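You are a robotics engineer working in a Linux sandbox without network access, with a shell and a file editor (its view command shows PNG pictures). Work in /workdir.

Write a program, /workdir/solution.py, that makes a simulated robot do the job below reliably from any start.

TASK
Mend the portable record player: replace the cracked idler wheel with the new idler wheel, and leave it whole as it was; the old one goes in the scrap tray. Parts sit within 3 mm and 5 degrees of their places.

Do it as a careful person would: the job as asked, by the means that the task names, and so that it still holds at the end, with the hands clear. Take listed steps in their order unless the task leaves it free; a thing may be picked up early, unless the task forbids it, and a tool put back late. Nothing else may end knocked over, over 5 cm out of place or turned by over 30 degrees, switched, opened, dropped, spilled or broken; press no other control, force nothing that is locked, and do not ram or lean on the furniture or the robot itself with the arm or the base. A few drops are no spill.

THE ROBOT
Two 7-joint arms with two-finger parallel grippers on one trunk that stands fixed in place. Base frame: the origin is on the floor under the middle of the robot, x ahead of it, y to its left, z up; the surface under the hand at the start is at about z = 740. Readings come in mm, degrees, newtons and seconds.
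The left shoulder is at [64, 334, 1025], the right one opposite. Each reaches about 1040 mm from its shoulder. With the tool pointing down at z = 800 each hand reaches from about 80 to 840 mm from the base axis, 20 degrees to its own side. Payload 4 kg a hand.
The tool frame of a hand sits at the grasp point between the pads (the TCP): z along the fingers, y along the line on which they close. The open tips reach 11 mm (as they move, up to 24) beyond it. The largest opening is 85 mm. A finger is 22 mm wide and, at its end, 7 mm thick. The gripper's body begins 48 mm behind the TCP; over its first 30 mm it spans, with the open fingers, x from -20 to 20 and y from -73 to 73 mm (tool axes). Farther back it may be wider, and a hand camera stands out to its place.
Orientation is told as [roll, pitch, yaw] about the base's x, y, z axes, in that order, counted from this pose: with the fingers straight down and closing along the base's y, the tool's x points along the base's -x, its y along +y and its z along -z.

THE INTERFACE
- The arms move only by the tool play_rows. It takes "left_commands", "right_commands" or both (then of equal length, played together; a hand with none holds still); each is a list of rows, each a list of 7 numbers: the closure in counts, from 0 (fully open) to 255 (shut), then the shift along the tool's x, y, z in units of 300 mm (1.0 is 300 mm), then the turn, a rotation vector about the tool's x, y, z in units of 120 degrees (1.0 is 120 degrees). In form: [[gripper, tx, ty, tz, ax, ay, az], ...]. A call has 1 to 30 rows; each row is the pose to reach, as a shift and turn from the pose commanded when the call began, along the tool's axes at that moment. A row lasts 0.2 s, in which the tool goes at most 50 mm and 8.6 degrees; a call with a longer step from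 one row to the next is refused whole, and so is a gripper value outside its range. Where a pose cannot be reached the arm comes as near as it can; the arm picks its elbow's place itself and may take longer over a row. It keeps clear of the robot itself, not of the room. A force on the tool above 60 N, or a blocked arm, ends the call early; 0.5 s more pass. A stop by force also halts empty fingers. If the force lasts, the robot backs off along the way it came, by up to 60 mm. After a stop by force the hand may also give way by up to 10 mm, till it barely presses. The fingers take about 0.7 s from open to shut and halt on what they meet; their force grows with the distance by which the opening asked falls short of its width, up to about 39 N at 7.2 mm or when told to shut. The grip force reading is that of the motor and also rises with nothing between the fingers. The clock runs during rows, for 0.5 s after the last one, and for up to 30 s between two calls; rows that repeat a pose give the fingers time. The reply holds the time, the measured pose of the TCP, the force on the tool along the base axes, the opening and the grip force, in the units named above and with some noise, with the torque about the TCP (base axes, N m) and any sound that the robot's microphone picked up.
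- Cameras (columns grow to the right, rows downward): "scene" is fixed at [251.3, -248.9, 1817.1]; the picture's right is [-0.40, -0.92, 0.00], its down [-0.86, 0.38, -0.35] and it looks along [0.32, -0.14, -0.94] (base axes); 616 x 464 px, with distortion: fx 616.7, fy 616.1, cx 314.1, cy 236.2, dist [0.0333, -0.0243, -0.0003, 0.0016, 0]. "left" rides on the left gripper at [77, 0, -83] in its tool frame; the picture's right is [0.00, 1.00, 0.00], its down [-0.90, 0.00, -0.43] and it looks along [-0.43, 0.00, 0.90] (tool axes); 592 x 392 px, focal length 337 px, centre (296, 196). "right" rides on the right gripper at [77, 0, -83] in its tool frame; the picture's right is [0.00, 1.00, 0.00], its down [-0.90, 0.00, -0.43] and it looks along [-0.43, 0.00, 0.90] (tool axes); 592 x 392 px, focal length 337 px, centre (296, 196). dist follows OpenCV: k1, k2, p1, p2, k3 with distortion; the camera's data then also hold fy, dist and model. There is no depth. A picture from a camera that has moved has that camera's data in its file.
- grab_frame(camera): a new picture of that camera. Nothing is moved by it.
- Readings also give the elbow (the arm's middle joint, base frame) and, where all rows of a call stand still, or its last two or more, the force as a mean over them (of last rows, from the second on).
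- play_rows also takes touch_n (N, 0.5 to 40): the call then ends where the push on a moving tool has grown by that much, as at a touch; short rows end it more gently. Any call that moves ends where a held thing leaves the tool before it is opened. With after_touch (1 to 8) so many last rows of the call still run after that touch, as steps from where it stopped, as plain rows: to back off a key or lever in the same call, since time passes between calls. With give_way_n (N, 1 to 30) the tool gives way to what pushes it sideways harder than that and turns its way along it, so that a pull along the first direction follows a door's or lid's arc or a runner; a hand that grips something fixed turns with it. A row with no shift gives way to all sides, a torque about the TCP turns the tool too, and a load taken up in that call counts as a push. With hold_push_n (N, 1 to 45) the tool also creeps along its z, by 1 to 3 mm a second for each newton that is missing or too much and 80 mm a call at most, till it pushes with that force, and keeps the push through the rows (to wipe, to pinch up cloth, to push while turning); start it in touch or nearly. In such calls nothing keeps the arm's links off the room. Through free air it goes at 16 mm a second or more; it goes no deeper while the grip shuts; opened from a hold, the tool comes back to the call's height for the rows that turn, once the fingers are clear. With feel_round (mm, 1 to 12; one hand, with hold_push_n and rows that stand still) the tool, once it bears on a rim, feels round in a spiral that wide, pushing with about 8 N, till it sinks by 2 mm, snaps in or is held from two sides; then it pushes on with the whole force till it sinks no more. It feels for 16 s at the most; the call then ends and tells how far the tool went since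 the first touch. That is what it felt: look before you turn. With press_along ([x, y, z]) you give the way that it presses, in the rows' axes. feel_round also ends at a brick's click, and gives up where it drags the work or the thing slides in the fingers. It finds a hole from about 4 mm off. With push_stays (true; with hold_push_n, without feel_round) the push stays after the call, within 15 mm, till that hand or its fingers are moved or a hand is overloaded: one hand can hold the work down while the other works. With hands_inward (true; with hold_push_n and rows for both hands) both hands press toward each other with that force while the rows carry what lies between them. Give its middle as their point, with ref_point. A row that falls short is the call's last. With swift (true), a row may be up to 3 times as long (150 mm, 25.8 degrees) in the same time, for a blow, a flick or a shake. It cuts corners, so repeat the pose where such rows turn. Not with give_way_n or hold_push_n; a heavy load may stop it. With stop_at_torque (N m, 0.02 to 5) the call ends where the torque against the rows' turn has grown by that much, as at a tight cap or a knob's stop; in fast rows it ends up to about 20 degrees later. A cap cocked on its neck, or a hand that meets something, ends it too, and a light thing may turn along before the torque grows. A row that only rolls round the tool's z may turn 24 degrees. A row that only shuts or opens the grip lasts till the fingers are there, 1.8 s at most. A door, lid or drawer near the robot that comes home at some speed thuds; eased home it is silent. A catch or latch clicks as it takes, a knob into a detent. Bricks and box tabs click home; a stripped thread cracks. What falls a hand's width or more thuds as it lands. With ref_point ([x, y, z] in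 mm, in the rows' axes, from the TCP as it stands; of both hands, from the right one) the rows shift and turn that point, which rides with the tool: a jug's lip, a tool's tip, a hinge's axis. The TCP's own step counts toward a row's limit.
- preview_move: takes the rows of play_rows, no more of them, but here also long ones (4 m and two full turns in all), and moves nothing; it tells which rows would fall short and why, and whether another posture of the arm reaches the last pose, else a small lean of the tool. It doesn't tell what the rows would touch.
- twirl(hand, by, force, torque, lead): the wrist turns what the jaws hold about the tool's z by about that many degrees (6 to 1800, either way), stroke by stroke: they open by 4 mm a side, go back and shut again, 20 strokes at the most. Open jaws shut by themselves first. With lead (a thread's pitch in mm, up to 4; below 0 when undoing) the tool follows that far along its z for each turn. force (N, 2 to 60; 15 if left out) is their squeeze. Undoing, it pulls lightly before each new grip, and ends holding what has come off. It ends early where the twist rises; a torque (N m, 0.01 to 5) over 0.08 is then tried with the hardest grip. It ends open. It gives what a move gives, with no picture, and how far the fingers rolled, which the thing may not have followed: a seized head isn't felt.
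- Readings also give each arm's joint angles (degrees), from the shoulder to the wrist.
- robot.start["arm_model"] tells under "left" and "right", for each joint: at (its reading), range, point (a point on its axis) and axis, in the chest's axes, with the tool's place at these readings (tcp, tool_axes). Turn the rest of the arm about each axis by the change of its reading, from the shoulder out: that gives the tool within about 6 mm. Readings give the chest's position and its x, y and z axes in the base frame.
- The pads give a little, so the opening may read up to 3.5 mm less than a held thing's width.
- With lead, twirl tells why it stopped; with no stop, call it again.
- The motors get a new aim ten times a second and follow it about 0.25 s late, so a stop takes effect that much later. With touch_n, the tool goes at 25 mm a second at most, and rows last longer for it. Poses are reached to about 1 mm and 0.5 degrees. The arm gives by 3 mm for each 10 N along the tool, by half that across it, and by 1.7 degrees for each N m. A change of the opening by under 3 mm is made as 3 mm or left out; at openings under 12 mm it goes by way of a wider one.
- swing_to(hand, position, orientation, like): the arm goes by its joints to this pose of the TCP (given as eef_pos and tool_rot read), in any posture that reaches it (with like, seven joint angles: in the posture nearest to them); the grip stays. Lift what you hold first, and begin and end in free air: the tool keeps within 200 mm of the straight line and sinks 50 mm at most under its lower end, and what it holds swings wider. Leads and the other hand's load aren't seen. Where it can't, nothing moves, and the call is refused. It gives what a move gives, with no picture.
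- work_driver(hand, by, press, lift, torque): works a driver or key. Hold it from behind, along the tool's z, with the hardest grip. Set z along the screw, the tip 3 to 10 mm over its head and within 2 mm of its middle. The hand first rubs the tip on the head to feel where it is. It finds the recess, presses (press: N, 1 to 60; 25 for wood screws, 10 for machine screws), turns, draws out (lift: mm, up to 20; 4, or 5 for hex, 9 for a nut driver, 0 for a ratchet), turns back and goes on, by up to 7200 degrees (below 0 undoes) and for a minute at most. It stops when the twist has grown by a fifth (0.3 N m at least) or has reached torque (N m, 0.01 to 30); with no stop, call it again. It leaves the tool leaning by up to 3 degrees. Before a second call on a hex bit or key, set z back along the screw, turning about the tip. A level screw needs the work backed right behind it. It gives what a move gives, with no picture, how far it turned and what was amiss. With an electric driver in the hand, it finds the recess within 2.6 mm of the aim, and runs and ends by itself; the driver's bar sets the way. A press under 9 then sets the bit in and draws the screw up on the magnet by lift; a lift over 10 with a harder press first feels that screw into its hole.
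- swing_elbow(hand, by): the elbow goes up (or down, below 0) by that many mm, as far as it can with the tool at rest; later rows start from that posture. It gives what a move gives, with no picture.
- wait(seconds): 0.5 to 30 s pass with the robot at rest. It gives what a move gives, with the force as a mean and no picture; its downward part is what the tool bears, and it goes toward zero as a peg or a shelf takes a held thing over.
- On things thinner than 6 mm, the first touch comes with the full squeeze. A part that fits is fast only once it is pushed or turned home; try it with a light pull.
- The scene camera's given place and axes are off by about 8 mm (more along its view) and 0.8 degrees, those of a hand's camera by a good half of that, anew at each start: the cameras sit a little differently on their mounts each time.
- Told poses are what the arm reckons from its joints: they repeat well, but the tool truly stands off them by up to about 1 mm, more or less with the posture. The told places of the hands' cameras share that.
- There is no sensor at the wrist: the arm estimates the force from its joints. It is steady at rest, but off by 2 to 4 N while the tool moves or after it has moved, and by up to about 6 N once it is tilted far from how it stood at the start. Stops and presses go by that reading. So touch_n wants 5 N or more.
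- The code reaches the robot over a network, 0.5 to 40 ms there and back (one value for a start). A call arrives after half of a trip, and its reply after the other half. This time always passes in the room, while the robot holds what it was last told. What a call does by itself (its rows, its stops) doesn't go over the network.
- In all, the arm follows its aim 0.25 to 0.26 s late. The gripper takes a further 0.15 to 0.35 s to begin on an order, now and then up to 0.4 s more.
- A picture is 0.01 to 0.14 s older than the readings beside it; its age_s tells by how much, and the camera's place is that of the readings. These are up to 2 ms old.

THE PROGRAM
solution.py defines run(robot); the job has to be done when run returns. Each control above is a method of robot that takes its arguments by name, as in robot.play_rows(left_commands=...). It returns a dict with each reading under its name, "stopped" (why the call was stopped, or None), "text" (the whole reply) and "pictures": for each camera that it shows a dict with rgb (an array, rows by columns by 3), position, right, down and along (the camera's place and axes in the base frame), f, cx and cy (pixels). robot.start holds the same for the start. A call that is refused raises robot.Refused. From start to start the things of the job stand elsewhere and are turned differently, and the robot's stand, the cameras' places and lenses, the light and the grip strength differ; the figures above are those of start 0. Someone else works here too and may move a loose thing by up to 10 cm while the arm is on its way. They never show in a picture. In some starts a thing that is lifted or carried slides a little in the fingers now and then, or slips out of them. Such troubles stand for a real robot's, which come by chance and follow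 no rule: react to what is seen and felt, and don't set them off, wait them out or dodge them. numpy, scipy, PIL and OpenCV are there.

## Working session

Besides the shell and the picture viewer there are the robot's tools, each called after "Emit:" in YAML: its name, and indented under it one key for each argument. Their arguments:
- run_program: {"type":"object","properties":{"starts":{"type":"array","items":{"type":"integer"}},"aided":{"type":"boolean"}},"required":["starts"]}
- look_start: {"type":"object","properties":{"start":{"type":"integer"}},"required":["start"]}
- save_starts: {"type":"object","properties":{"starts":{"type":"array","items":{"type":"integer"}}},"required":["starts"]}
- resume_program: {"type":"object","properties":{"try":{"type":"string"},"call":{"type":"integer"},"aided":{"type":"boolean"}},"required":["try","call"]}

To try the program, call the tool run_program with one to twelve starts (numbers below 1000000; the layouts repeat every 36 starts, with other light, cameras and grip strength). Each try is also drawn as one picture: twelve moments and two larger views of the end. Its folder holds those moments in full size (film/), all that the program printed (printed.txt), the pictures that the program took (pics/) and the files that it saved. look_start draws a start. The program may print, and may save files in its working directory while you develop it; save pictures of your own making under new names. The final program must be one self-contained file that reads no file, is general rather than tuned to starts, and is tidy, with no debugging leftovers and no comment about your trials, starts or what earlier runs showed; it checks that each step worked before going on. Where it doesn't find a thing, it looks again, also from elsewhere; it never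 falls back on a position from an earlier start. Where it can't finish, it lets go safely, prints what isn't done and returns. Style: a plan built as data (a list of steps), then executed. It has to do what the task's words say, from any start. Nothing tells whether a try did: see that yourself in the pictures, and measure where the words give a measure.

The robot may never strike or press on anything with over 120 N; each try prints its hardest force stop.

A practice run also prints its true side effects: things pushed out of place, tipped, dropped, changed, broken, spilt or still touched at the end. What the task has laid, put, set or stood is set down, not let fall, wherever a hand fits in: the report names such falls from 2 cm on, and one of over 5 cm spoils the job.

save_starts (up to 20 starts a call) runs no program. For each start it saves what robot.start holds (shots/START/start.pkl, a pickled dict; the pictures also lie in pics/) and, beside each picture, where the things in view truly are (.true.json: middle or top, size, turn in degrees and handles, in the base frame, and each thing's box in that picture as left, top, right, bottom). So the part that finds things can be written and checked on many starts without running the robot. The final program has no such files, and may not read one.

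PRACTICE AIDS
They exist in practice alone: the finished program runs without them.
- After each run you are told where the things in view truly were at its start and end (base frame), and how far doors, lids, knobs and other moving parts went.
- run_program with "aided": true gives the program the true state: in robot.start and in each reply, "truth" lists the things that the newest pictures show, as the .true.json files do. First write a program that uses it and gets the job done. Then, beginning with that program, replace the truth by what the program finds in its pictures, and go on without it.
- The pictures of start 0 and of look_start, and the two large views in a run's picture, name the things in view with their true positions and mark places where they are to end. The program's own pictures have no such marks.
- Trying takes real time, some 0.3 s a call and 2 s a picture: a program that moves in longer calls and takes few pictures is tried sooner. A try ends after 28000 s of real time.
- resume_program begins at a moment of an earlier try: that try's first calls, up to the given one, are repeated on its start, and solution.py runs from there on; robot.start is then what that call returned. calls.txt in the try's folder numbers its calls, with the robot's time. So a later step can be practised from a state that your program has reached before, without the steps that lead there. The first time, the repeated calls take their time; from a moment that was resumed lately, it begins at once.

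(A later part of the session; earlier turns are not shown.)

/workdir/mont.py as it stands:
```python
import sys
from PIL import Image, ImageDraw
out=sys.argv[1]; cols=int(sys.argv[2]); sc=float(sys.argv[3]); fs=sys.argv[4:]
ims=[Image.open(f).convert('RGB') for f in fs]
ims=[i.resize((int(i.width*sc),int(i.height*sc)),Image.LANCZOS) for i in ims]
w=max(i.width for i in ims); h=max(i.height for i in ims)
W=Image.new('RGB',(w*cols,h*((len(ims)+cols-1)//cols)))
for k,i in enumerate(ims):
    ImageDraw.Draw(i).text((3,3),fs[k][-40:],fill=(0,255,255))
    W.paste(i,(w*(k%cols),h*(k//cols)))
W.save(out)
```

```bash
cd /workdir; ls runs; cd runs/005_start0; cut -c1-190 printed.txt | head -110
```

```text
003_start0
004_start0
005_start0
left t 5.1 [399.4, 420.1, 1152.2] [-0.2, -0.3, 0.1] F [0.9, -0.2, 1.4] T [0.0, 0.25, -0.06] w 85.2 0.0 stop  []
survey t 7.5 [429.6, -699.8, 1119.9] [0.2, 0.1, 0.0] F [-0.7, 0.0, -1.6] T [-0.07, -0.19, 0.06] w 85.2 0.1 stop  []
survey t 9.6 [430.0, -419.6, 1120.0] [-0.3, -0.2, -0.1] F [1.3, -0.7, -0.2] T [0.13, -0.06, 0.1] w 85.2 0.0 stop  []
survey t 12.0 [430.3, -120.2, 1120.1] [-0.3, 0.1, 15.0] F [-0.7, -1.7, -0.9] T [0.37, -0.33, -0.11] w 85.2 0.1 stop  []
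cal t 15.2 [517.4, -457.4, 978.2] [0.4, -0.3, 0.2] F [0.0, -0.2, -1.4] T [-0.01, 0.0, 0.1] w 85.2 0.1 stop  []
cal t 16.9 [516.2, -460.0, 899.0] [0.1, 0.2, -0.2] F [-0.7, 0.4, -0.8] T [-0.2, -0.45, 0.09] w 85.2 0.0 stop  []
cal t 19.9 [516.9, -458.9, 900.2] [0.2, 0.3, 90.1] F [0.7, -1.9, -0.6] T [0.18, -0.01, -0.13] w 85.2 0.0 stop  []
cal t 20.9 [517.2, -459.3, 980.5] [-0.1, -0.1, 90.0] F [0.0, -1.5, -0.5] T [0.27, -0.13, -0.02] w 85.2 0.0 stop  []
cal t 23.9 [516.9, -459.0, 939.4] [0.0, -0.1, 180.0] F [0.6, -0.1, 1.0] T [-0.05, -0.08, -0.01] w 85.2 0.0 stop  []
cal t 25.6 [476.8, -418.9, 930.7] [0.0, 0.1, 134.7] F [0.5, -1.0, -0.4] T [0.15, -0.13, 0.04] w 85.2 0.1 stop  []
cal t 28.7 [557.8, -418.2, 929.4] [0.0, 0.1, 45.2] F [-0.9, 0.2, -0.4] T [0.01, -0.33, 0.02] w 85.2 0.0 stop  []
cal t 30.6 [486.2, -459.5, 899.9] [0.3, -25.0, -0.2] F [0.4, -0.5, 0.0] T [-0.15, -0.15, 0.0] w 85.2 0.0 stop  []
grip t 37.3 [516.9, -459.7, 880.9] [0.2, 0.1, 63.1] F [0.8, -0.3, 0.9] T [-0.14, -0.33, 0.08] w 21.7 39.0 stop  []
pull t 40.4 [516.9, -459.2, 905.8] [0.3, 0.1, 63.1] F [-1.6, 0.2, -1.3] T [0.03, -0.45, 0.14] w 21.7 39.2 stop  ['heard: pop']
   truth portable record player [499.0, -496.0, 801.0] 0
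   truth silver platter [516.0, -459.0, 835.0] 0
   truth spindle cap [517.0, -459.0, 886.0] 0
   truth spindle cap [508.0, -130.0, 755.0] 0
capdown t 46.5 [508.1, -130.4, 768.2] [0.3, -0.3, 63.0] F [0.0, 0.5, 1.0] T [-0.15, -0.02, -0.01] w 21.1 39.5 stop stopped in row 9 (right hand): the force on the tool changed by as muc []
   truth spindle cap [508.0, -130.0, 748.0] 0
grip t 63.0 [517.0, -458.1, 863.9] [-0.2, 0.2, 63.0] F [0.3, -0.7, -0.6] T [0.2, -0.06, -0.04] w 37.2 39.1 stop  []
 t 65.5 [516.6, -458.6, 923.9] [-0.2, 0.2, 63.0] F [0.4, 0.2, -4.0] T [-0.23, -0.01, 0.06] w 37.2 38.8 stop  []
   truth portable record player [500.0, -496.0, 801.0] 0
   truth silver platter [516.0, -460.0, 895.0] 0
pldown t 72.0 [433.8, -220.4, 786.0] [-0.1, 0.1, 63.0] F [-0.5, 0.4, -3.0] T [-0.06, -0.27, 0.11] w 37.2 39.0 stop stopped in row 9 (right hand): the force on the tool changed by as muc []
   truth silver platter [434.0, -221.0, 757.0] 0
grip t 91.4 [465.8, -486.0, 841.8] [-0.3, -0.1, 62.8] F [0.2, 1.9, -0.9] T [-0.23, -0.14, 0.27] w 43.1 38.7 stop  []
   truth cracked idler wheel [466.0, -486.0, 826.0] 0
pull t 92.3 [465.8, -486.0, 845.0] [-0.3, -0.1, 62.8] F [1.0, 1.3, -0.9] T [-0.13, -0.02, 0.15] w 43.1 38.8 stop  []
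pull t 93.2 [465.9, -486.3, 847.5] [-0.3, -0.1, 62.8] F [1.1, 0.8, -1.3] T [-0.06, -0.03, 0.09] w 43.1 38.7 stop  []
pull t 94.1 [466.0, -486.3, 850.7] [-0.3, -0.1, 62.8] F [0.3, 0.0, -0.8] T [-0.03, -0.2, -0.01] w 43.1 38.2 stop  []
pull t 95.0 [465.6, -486.1, 853.9] [-0.3, -0.1, 62.8] F [-1.1, 0.0, -1.0] T [-0.12, -0.42, 0.08] w 43.1 38.7 stop  []
   truth cracked idler wheel [466.0, -486.0, 868.0] 0
   truth cracked idler wheel [466.0, -486.0, 908.0] 0
tray t 100.7 [631.6, -794.4, 849.4] [0.2, 17.9, 141.0] F [-0.1, -0.9, -1.2] T [0.22, -0.07, 0.15] w 43.1 38.6 stop  []
   truth cracked idler wheel [635.0, -797.0, 834.0] 18
tray down t 104.7 [632.5, -793.7, 772.1] [-0.3, 17.7, 140.9] F [0.3, -1.7, 1.7] T [0.24, -0.05, 0.2] w 43.1 38.5 stop stopped in row 13 (right hand): the force on the tool changed by as mu [
   truth cracked idler wheel [637.0, -798.0, 750.0] 0
   truth silver platter [423.0, -181.0, 757.0] 0
grip t 129.7 [558.2, -260.1, 763.8] [0.2, 0.0, 72.8] F [0.2, 0.6, 0.5] T [-0.13, -0.17, -0.12] w 42.8 37.6 stop  []
   truth new idler wheel [558.0, -260.0, 747.0] 0
   truth new idler wheel [558.0, -260.0, 883.0] 0
   truth new idler wheel [465.0, -485.0, 883.0] 0
off [-0.7  0.2]
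   truth new idler wheel [465.0, -486.0, 842.0] 0
ins t 137.4 [465.5, -486.4, 857.4] [0.1, 0.1, 62.8] F [-0.4, 0.2, 0.6] T [-0.08, -0.21, 0.01] w 42.8 37.6 stop  []
ins t 138.3 [465.6, -486.2, 856.2] [0.1, 0.1, 62.8] F [-0.1, -0.5, 0.7] T [0.06, -0.15, 0.04] w 42.8 37.9 stop  []
ins t 140.0 [466.2, -486.1, 853.4] [0.1, 0.1, 62.8] F [0.8, 1.4, 1.6] T [-0.15, -0.14, 0.05] w 42.8 38.5 stop  []
ins t 140.9 [465.7, -485.8, 851.6] [0.0, 0.1, 62.8] F [1.8, 1.4, 2.7] T [-0.22, -0.2, 0.04] w 42.8 38.5 stop  []
ins t 141.8 [465.7, -485.9, 850.0] [0.1, 0.0, 62.8] F [2.5, 2.8, 1.9] T [-0.19, -0.1, -0.01] w 42.8 37.8 stop  []
ins t 142.7 [465.9, -485.9, 847.7] [0.1, 0.0, 62.8] F [0.8, 3.2, 3.7] T [-0.09, -0.37, -0.04] w 42.8 38.6 stop  []
ins t 143.6 [465.7, -486.0, 845.6] [0.1, -0.1, 62.8] F [0.1, 3.1, 3.6] T [0.01, -0.53, 0.09] w 42.8 38.2 stop  []
ins t 144.5 [465.9, -486.2, 843.5] [0.1, -0.1, 62.8] F [-0.2, 3.2, 3.5] T [-0.03, -0.47, 0.11] w 42.8 38.4 stop  []
ins t 145.4 [465.7, -485.9, 842.7] [0.0, 0.0, 62.8] F [0.2, 1.7, 5.1] T [-0.08, -0.44, 0.18] w 42.8 38.4 stop  []
ins t 146.3 [465.7, -486.0, 842.7] [0.1, -0.1, 62.8] F [-1.4, 3.6, 9.7] T [-0.04, -0.4, 0.17] w 42.8 38.4 stop  []
ins t 147.2 [465.8, -486.0, 842.7] [0.1, -0.1, 62.8] F [-2.4, 4.4, 14.1] T [-0.08, -0.35, 0.17] w 42.8 38.3 stop  []
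ins t 148.1 [465.8, -486.0, 842.7] [0.1, -0.1, 62.8] F [-3.2, 4.8, 18.0] T [-0.08, -0.29, 0.16] w 42.8 38.9 stop  []
   truth new idler wheel [466.0, -486.0, 826.0] 0
   truth new idler wheel [466.0, -486.0, 825.0] 0
grip t 159.1 [422.9, -181.1, 786.0] [-0.2, -0.3, 62.8] F [0.7, 0.9, 0.7] T [-0.17, -0.02, -0.04] w 37.5 38.5 stop  []
   truth silver platter [423.0, -181.0, 896.0] 1
   truth silver platter [461.0, -293.0, 893.0] 1
   truth silver platter [517.0, -459.0, 871.0] 0
ins t 167.4 [517.3, -459.3, 897.1] [-0.1, -0.1, 63.3] F [-0.5, -0.8, -2.1] T [-0.06, -0.12, -0.16] w 37.5 38.7 stop  []
ins t 168.5 [517.5, -459.7, 894.4] [-0.1, -0.1, 63.3] F [-0.4, -0.9, -2.9] T [-0.02, -0.04, -0.17] w 37.5 38.7 stop  []
ins t 169.6 [517.8, -459.7, 891.8] [-0.1, -0.1, 63.3] F [-1.2, -0.7, -3.2] T [0.0, -0.19, -0.15] w 37.5 39.2 stop  []
ins t 170.7 [517.4, -459.3, 890.2] [0.0, -0.1, 63.3] F [-2.7, -0.1, 1.0] T [0.11, -0.08, -0.14] w 37.5 38.7 stop  []
ins t 171.6 [516.9, -459.0, 885.0] [0.2, 0.0, 63.3] F [-4.3, -0.6, -2.9] T [0.02, -0.24, -0.06] w 37.5 38.8 stop  []
ins t 172.5 [516.6, -459.0, 882.7] [0.1, -0.1, 63.3] F [-3.2, -0.6, -1.1] T [0.03, -0.01, -0.08] w 37.5 38.6 stop  []
ins t 173.4 [517.0, -459.0, 879.6] [0.1, 0.0, 63.3] F [-4.0, 0.1, -2.0] T [-0.12, -0.22, -0.05] w 37.5 39.1 stop  []
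ins t 174.3 [516.8, -458.9, 876.5] [0.1, 0.0, 63.2] F [-3.5, 0.6, -1.4] T [-0.15, -0.17, -0.03] w 37.5 38.8 stop  []
ins t 175.2 [516.8, -459.0, 873.8] [0.1, 0.0, 63.3] F [-2.5, -0.4, -0.7] T [0.04, -0.18, -0.05] w 37.5 38.7 stop  []
ins t 176.1 [516.7, -459.1, 870.8] [0.1, 0.0, 63.3] F [-3.0, 0.5, -1.0] T [-0.07, -0.27, 0.01] w 37.5 38.8 stop  []
ins t 177.1 [516.8, -459.0, 868.2] [0.0, 0.0, 63.3] F [-2.4, 0.7, -0.1] T [-0.06, -0.1, 0.01] w 37.5 38.4 stop  []
ins t 177.9 [516.8, -459.0, 864.1] [0.1, 0.0, 63.3] F [-3.5, 2.4, 0.1] T [-0.29, -0.09, 0.03] w 37.5 39.0 stop  []
ins t 178.8 [516.8, -459.0, 864.0] [0.0, -0.1, 63.3] F [-4.4, 2.8, 4.0] T [-0.28, -0.06, 0.04] w 37.5 39.5 stop  []
ins t 179.8 [516.7, -459.0, 864.0] [-0.1, -0.2, 63.3] F [-6.5, 3.2, 9.8] T [-0.25, -0.12, 0.05] w 37.5 38.8 stop  []
   truth silver platter [516.0, -459.0, 835.0] 0
grip t 188.6 [508.1, -129.9, 766.8] [0.1, -0.1, 62.6] F [-1.3, 0.1, 1.7] T [-0.19, -0.31, 0.23] w 21.1 38.5 stop  []
   truth spindle cap [508.0, -130.0, 900.0] 0
   truth spindle cap [516.0, -459.0, 900.0] 0
   truth spindle cap [517.0, -459.0, 881.0] 0
ins t 198.3 [517.4, -458.8, 894.4] [-0.1, 0.0, 63.1] F [-0.1, -0.3, 0.3] T [-0.07, -0.24, 0.16] w 20.8 38.5 stop  []
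ins t 199.2 [516.7, -458.5, 892.3] [-0.1, -0.1, 63.1] F [-0.7, -1.0, 0.4] T [0.09, -0.22, 0.1] w 20.8 38.5 stop  []
ins t 200.1 [517.1, -458.8, 890.3] [-0.1, 0.0, 63.1] F [-1.7, 0.4, 0.4] T [-0.1, -0.38, 0.17] w 20.8 38.5 stop  []
ins t 201.0 [517.0, -458.9, 888.3] [-0.1, 0.0, 63.1] F [-1.2, 0.7, 1.0] T [-0.15, -0.33, 0.25] w 20.8 38.7 stop  []
ins t 201.9 [517.3, -458.8, 886.0] [-0.1, 0.0, 63.1] F [-0.8, 0.6, 0.0] T [-0.22, -0.3, 0.17] w 20.8 38.3 stop  []
ins t 202.8 [517.0, -458.8, 885.1] [-0.1, 0.0, 63.0] F [-1.5, 0.5, 2.8] T [-0.21, -0.21, 0.2] w 20.8 38.7 stop  []
ins t 203.7 [516.5, -458.9, 882.7] [-0.1, 0.0, 63.1] F [-1.1, -0.2, 0.6] T [-0.14, -0.1, 0.19] w 20.8 38.9 stop  []
ins t 204.6 [516.5, -459.0, 880.3] [-0.1, -0.1, 63.0] F [-0.8, 0.2, -0.2] T [-0.13, -0.14, 0.14] w 20.8 38.5 stop  []
ins t 205.5 [516.5, -459.0, 878.8] [-0.1, -0.1, 63.1] F [-0.9, -0.3, -0.6] T [-0.11, -0.21, 0.11] w 20.8 38.7 stop  []
ins t 206.4 [516.8, -459.0, 877.7] [-0.1, -0.1, 63.1] F [-1.4, -0.4, 2.6] T [-0.04, -0.22, 0.12] w 20.8 38.6 stop  []
ins t 207.3 [516.8, -459.0, 877.6] [-0.2, -0.1, 63.0] F [-2.2, 0.1, 6.4] T [-0.09, -0.19, 0.12] w 20.8 38.5 stop  []
ins t 208.2 [516.8, -459.1, 877.5] [-0.2, -0.1, 63.0] F [-3.2, 0.3, 10.1] T [-0.07, -0.15, 0.12] w 20.8 39.3 stop  []
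ins t 209.1 [516.7, -459.1, 877.5] [-0.2, -0.2, 63.0] F [-4.3, 0.7, 13.9] T [-0.05, -0.15, 0.12] w 20.8 38.7 stop  []
ins t 210.0 [516.7, -459.1, 877.4] [-0.3, -0.2, 63.0] F [-5.3, 0.8, 17.9] T [-0.02, -0.11, 0.11] w 20.8 38.7 stop  []
ins t 210.9 [516.1, -459.0, 876.4] [-0.1, -0.2, 63.0] F [-6.1, 1.4, 20.3] T [0.01, 0.01, 0.11] w 20.8 38.9 stop  ['heard: snap']
ins t 211.8 [516.1, -459.0, 876.4] [-0.1, -0.2, 63.0] F [-7.9, 2.0, 24.3] T [0.02, 0.09, 0.15] w 20.8 38.7 stop  []
   truth spindle cap [516.0, -459.0, 861.0] 0
```

```bash
cd /workdir/runs/005_start0; python3 ../../mont.py /tmp/a.png 3 1 x_s?.png x_cap[134].png x_o[2456].png x_p[012].png x_t[01].png x_w[23].png;  python3 ../../mont.py /tmp/b.png 3 1 x_w[5678].png x_q[2345].png x_r[2345].png
```

```text
(no output)
```

View /tmp/a.png

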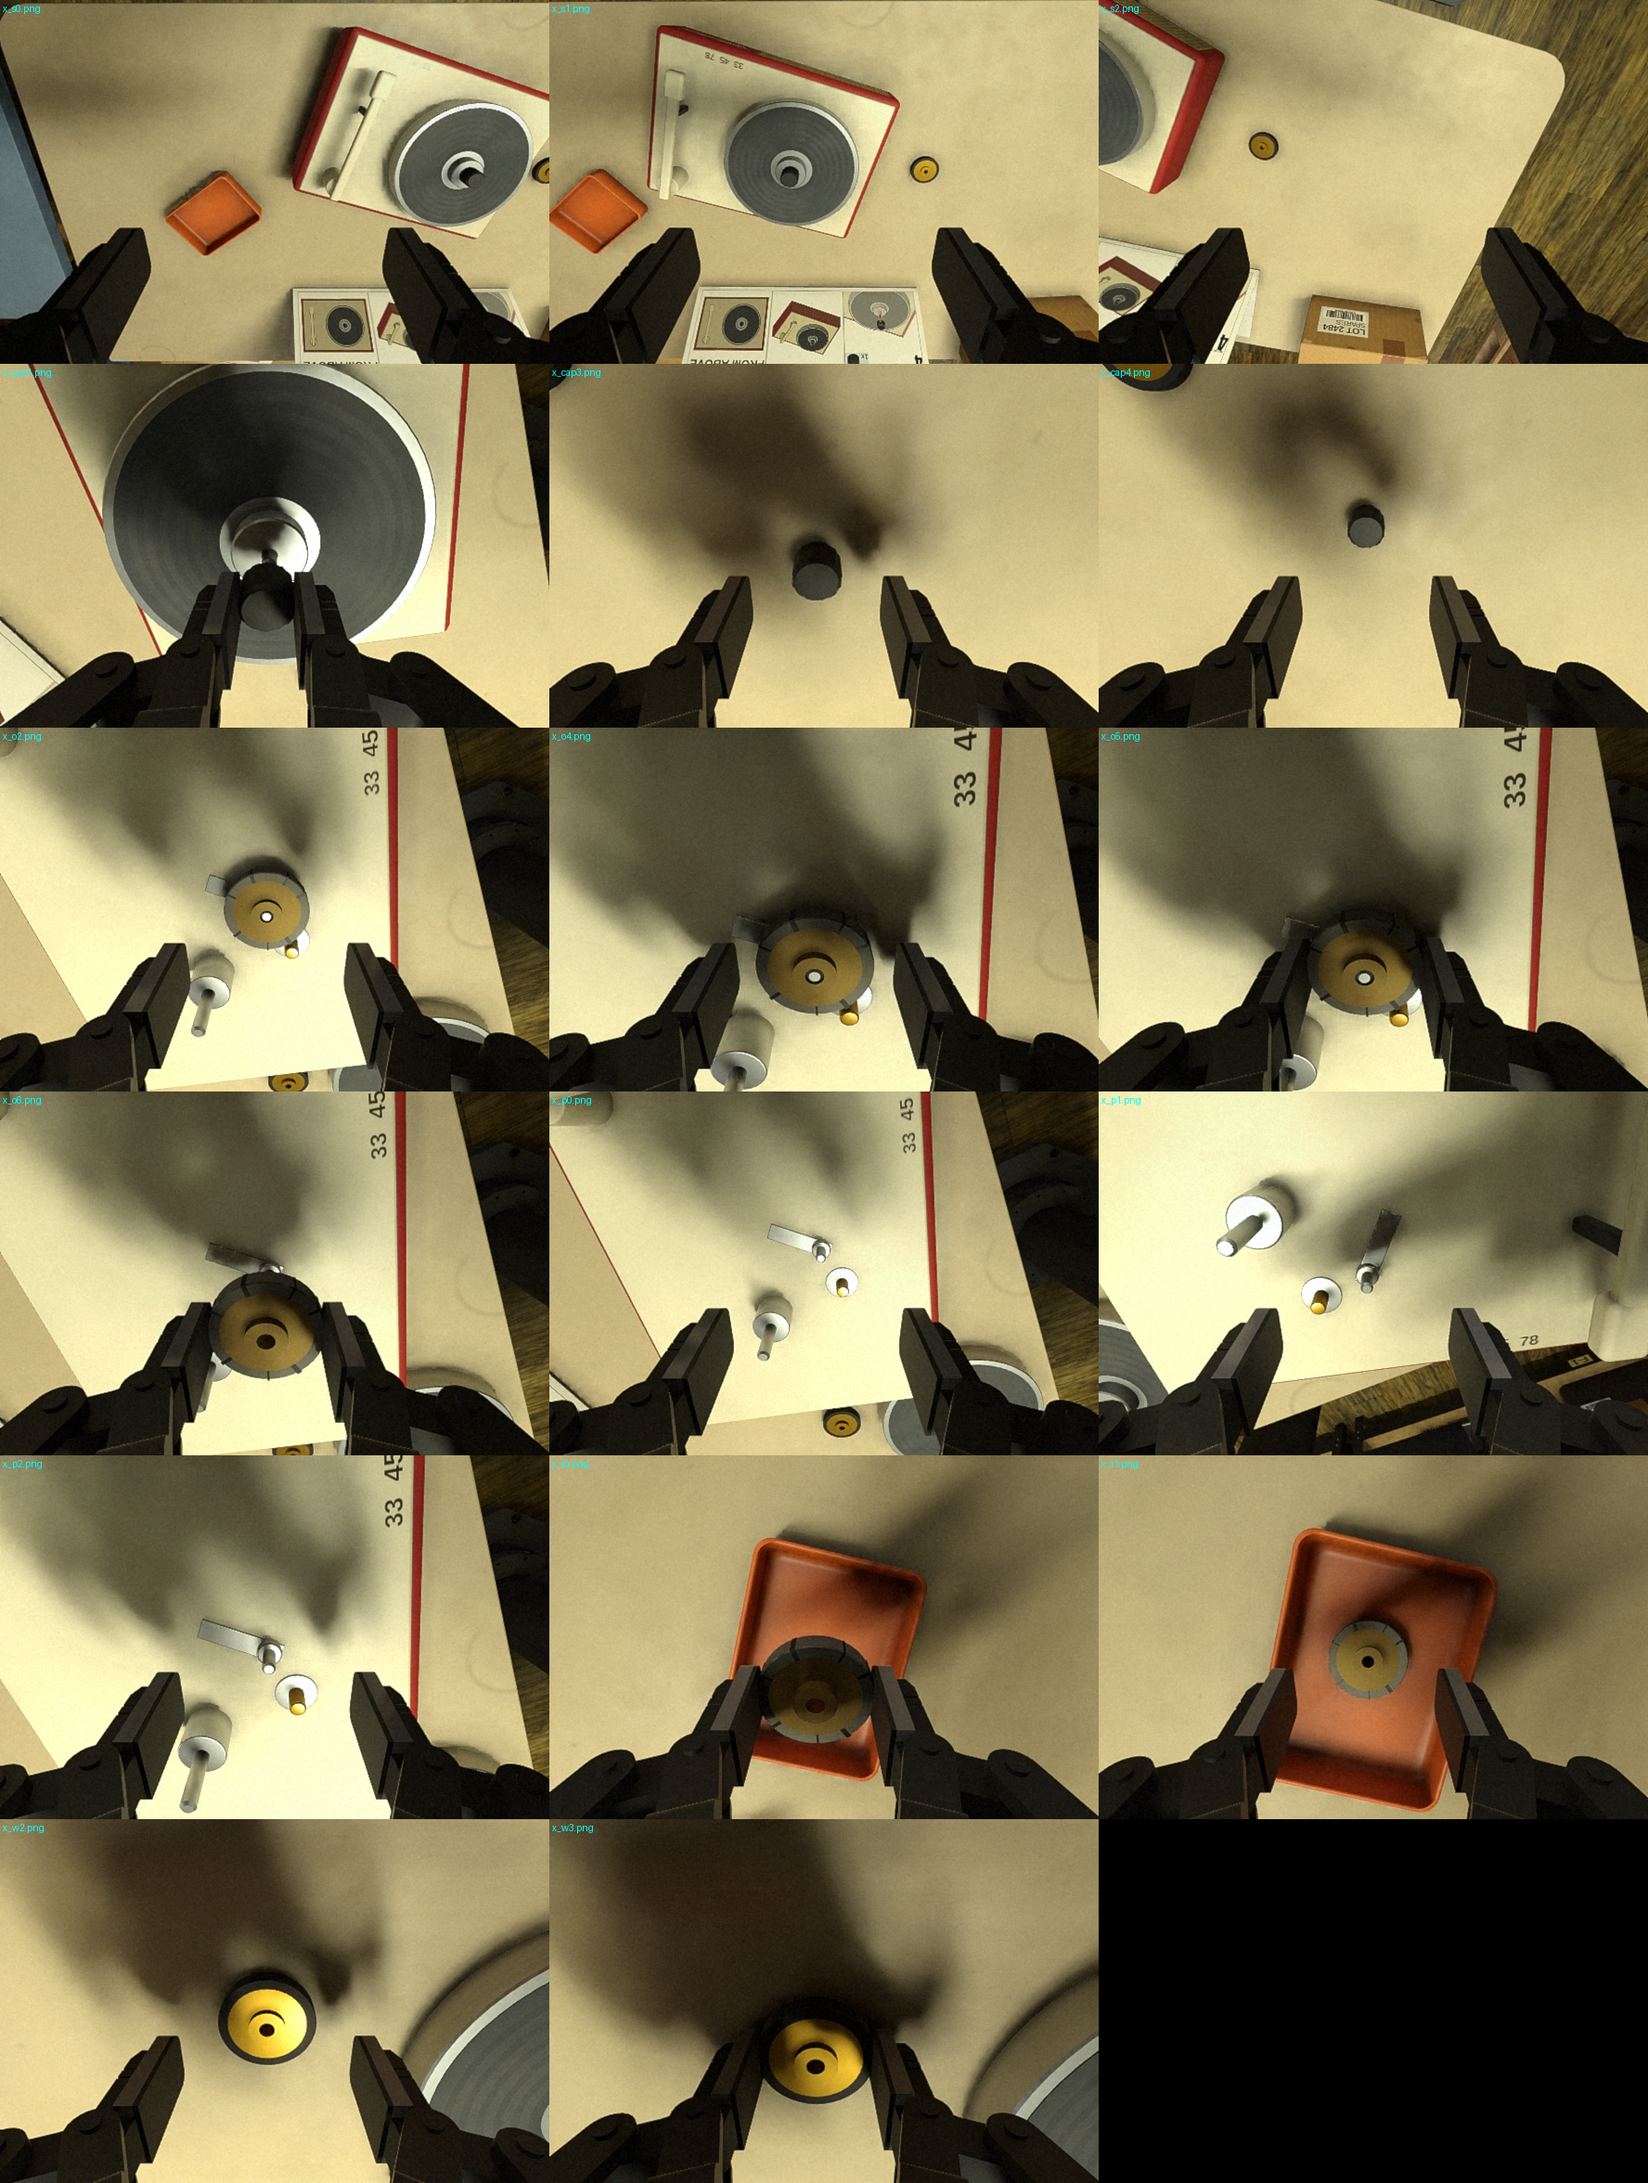

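```bash
cd /workdir/runs/005_start0; python3 - <<'E'
import pickle,glob,os
order='pl4 o0 o1 o1b o2 o3 o4 o5 o6 o7 t0 t1 t2 p0 p1 p1b p2 w0 w1 w2 w3 w4 q0'.split()
for t in order:
    P=pickle.load(open(f'x_{t}.pkl','rb'))
    print(t,P['tcp'],[x['centre'] for x in P['truth'] if x['name']=='silver platter'])
E
```

```text
pl4 [ 433.1 -221.2  826.2] [[434.0, -221.0, 757.0]]
o0 [ 517.5 -459.4  939.2] [[434.0, -221.0, 757.0]]
o1 [ 466.3 -485.2  890. ] [[434.0, -221.0, 757.0]]
o1b [ 466.4 -486.4  889.8] [[434.0, -221.0, 757.0]]
o2 [ 464.9 -486.2  890.8] [[434.0, -221.0, 757.0]]
o3 [ 466.1 -485.9  864.6] [[434.0, -221.0, 757.0]]
o4 [ 465.7 -485.7  842. ] [[434.0, -221.0, 757.0]]
o5 [ 465.8 -486.   841.8] [[434.0, -221.0, 757.0]]
o6 [ 465.9 -486.2  883.9] [[434.0, -221.0, 757.0]]
o7 [ 466.3 -486.3  923.9] [[434.0, -221.0, 757.0]]
t0 [ 631.6 -794.4  849.4] [[434.0, -221.0, 757.0]]
t1 [ 632.2 -793.9  821.9] [[434.0, -221.0, 757.0]]
t2 [ 546.1 -724.9  919.8] [[434.0, -221.0, 757.0]]
p0 [ 466.3 -486.5  919.6] [[434.0, -221.0, 757.0]]
p1 [ 466.5 -485.8  880.2] [[434.0, -221.0, 757.0]]
p1b [ 465.7 -486.   879.4] [[434.0, -221.0, 757.0]]
p2 [ 466.6 -485.9  865.9] [[434.0, -221.0, 757.0]]
w0 [ 558.7 -261.7  920.6] [[434.0, -221.0, 757.0]]
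w1 [ 557.5 -258.1  830.3] [[423.0, -181.0, 757.0]]
w2 [ 558.  -260.   789.2] [[423.0, -181.0, 757.0]]
w3 [ 558.2 -260.1  763.8] [[423.0, -181.0, 757.0]]
w4 [ 558.4 -260.2  899.7] [[423.0, -181.0, 757.0]]
q0 [ 433.4 -219.7  920.5] [[423.0, -181.0, 757.0]]
```

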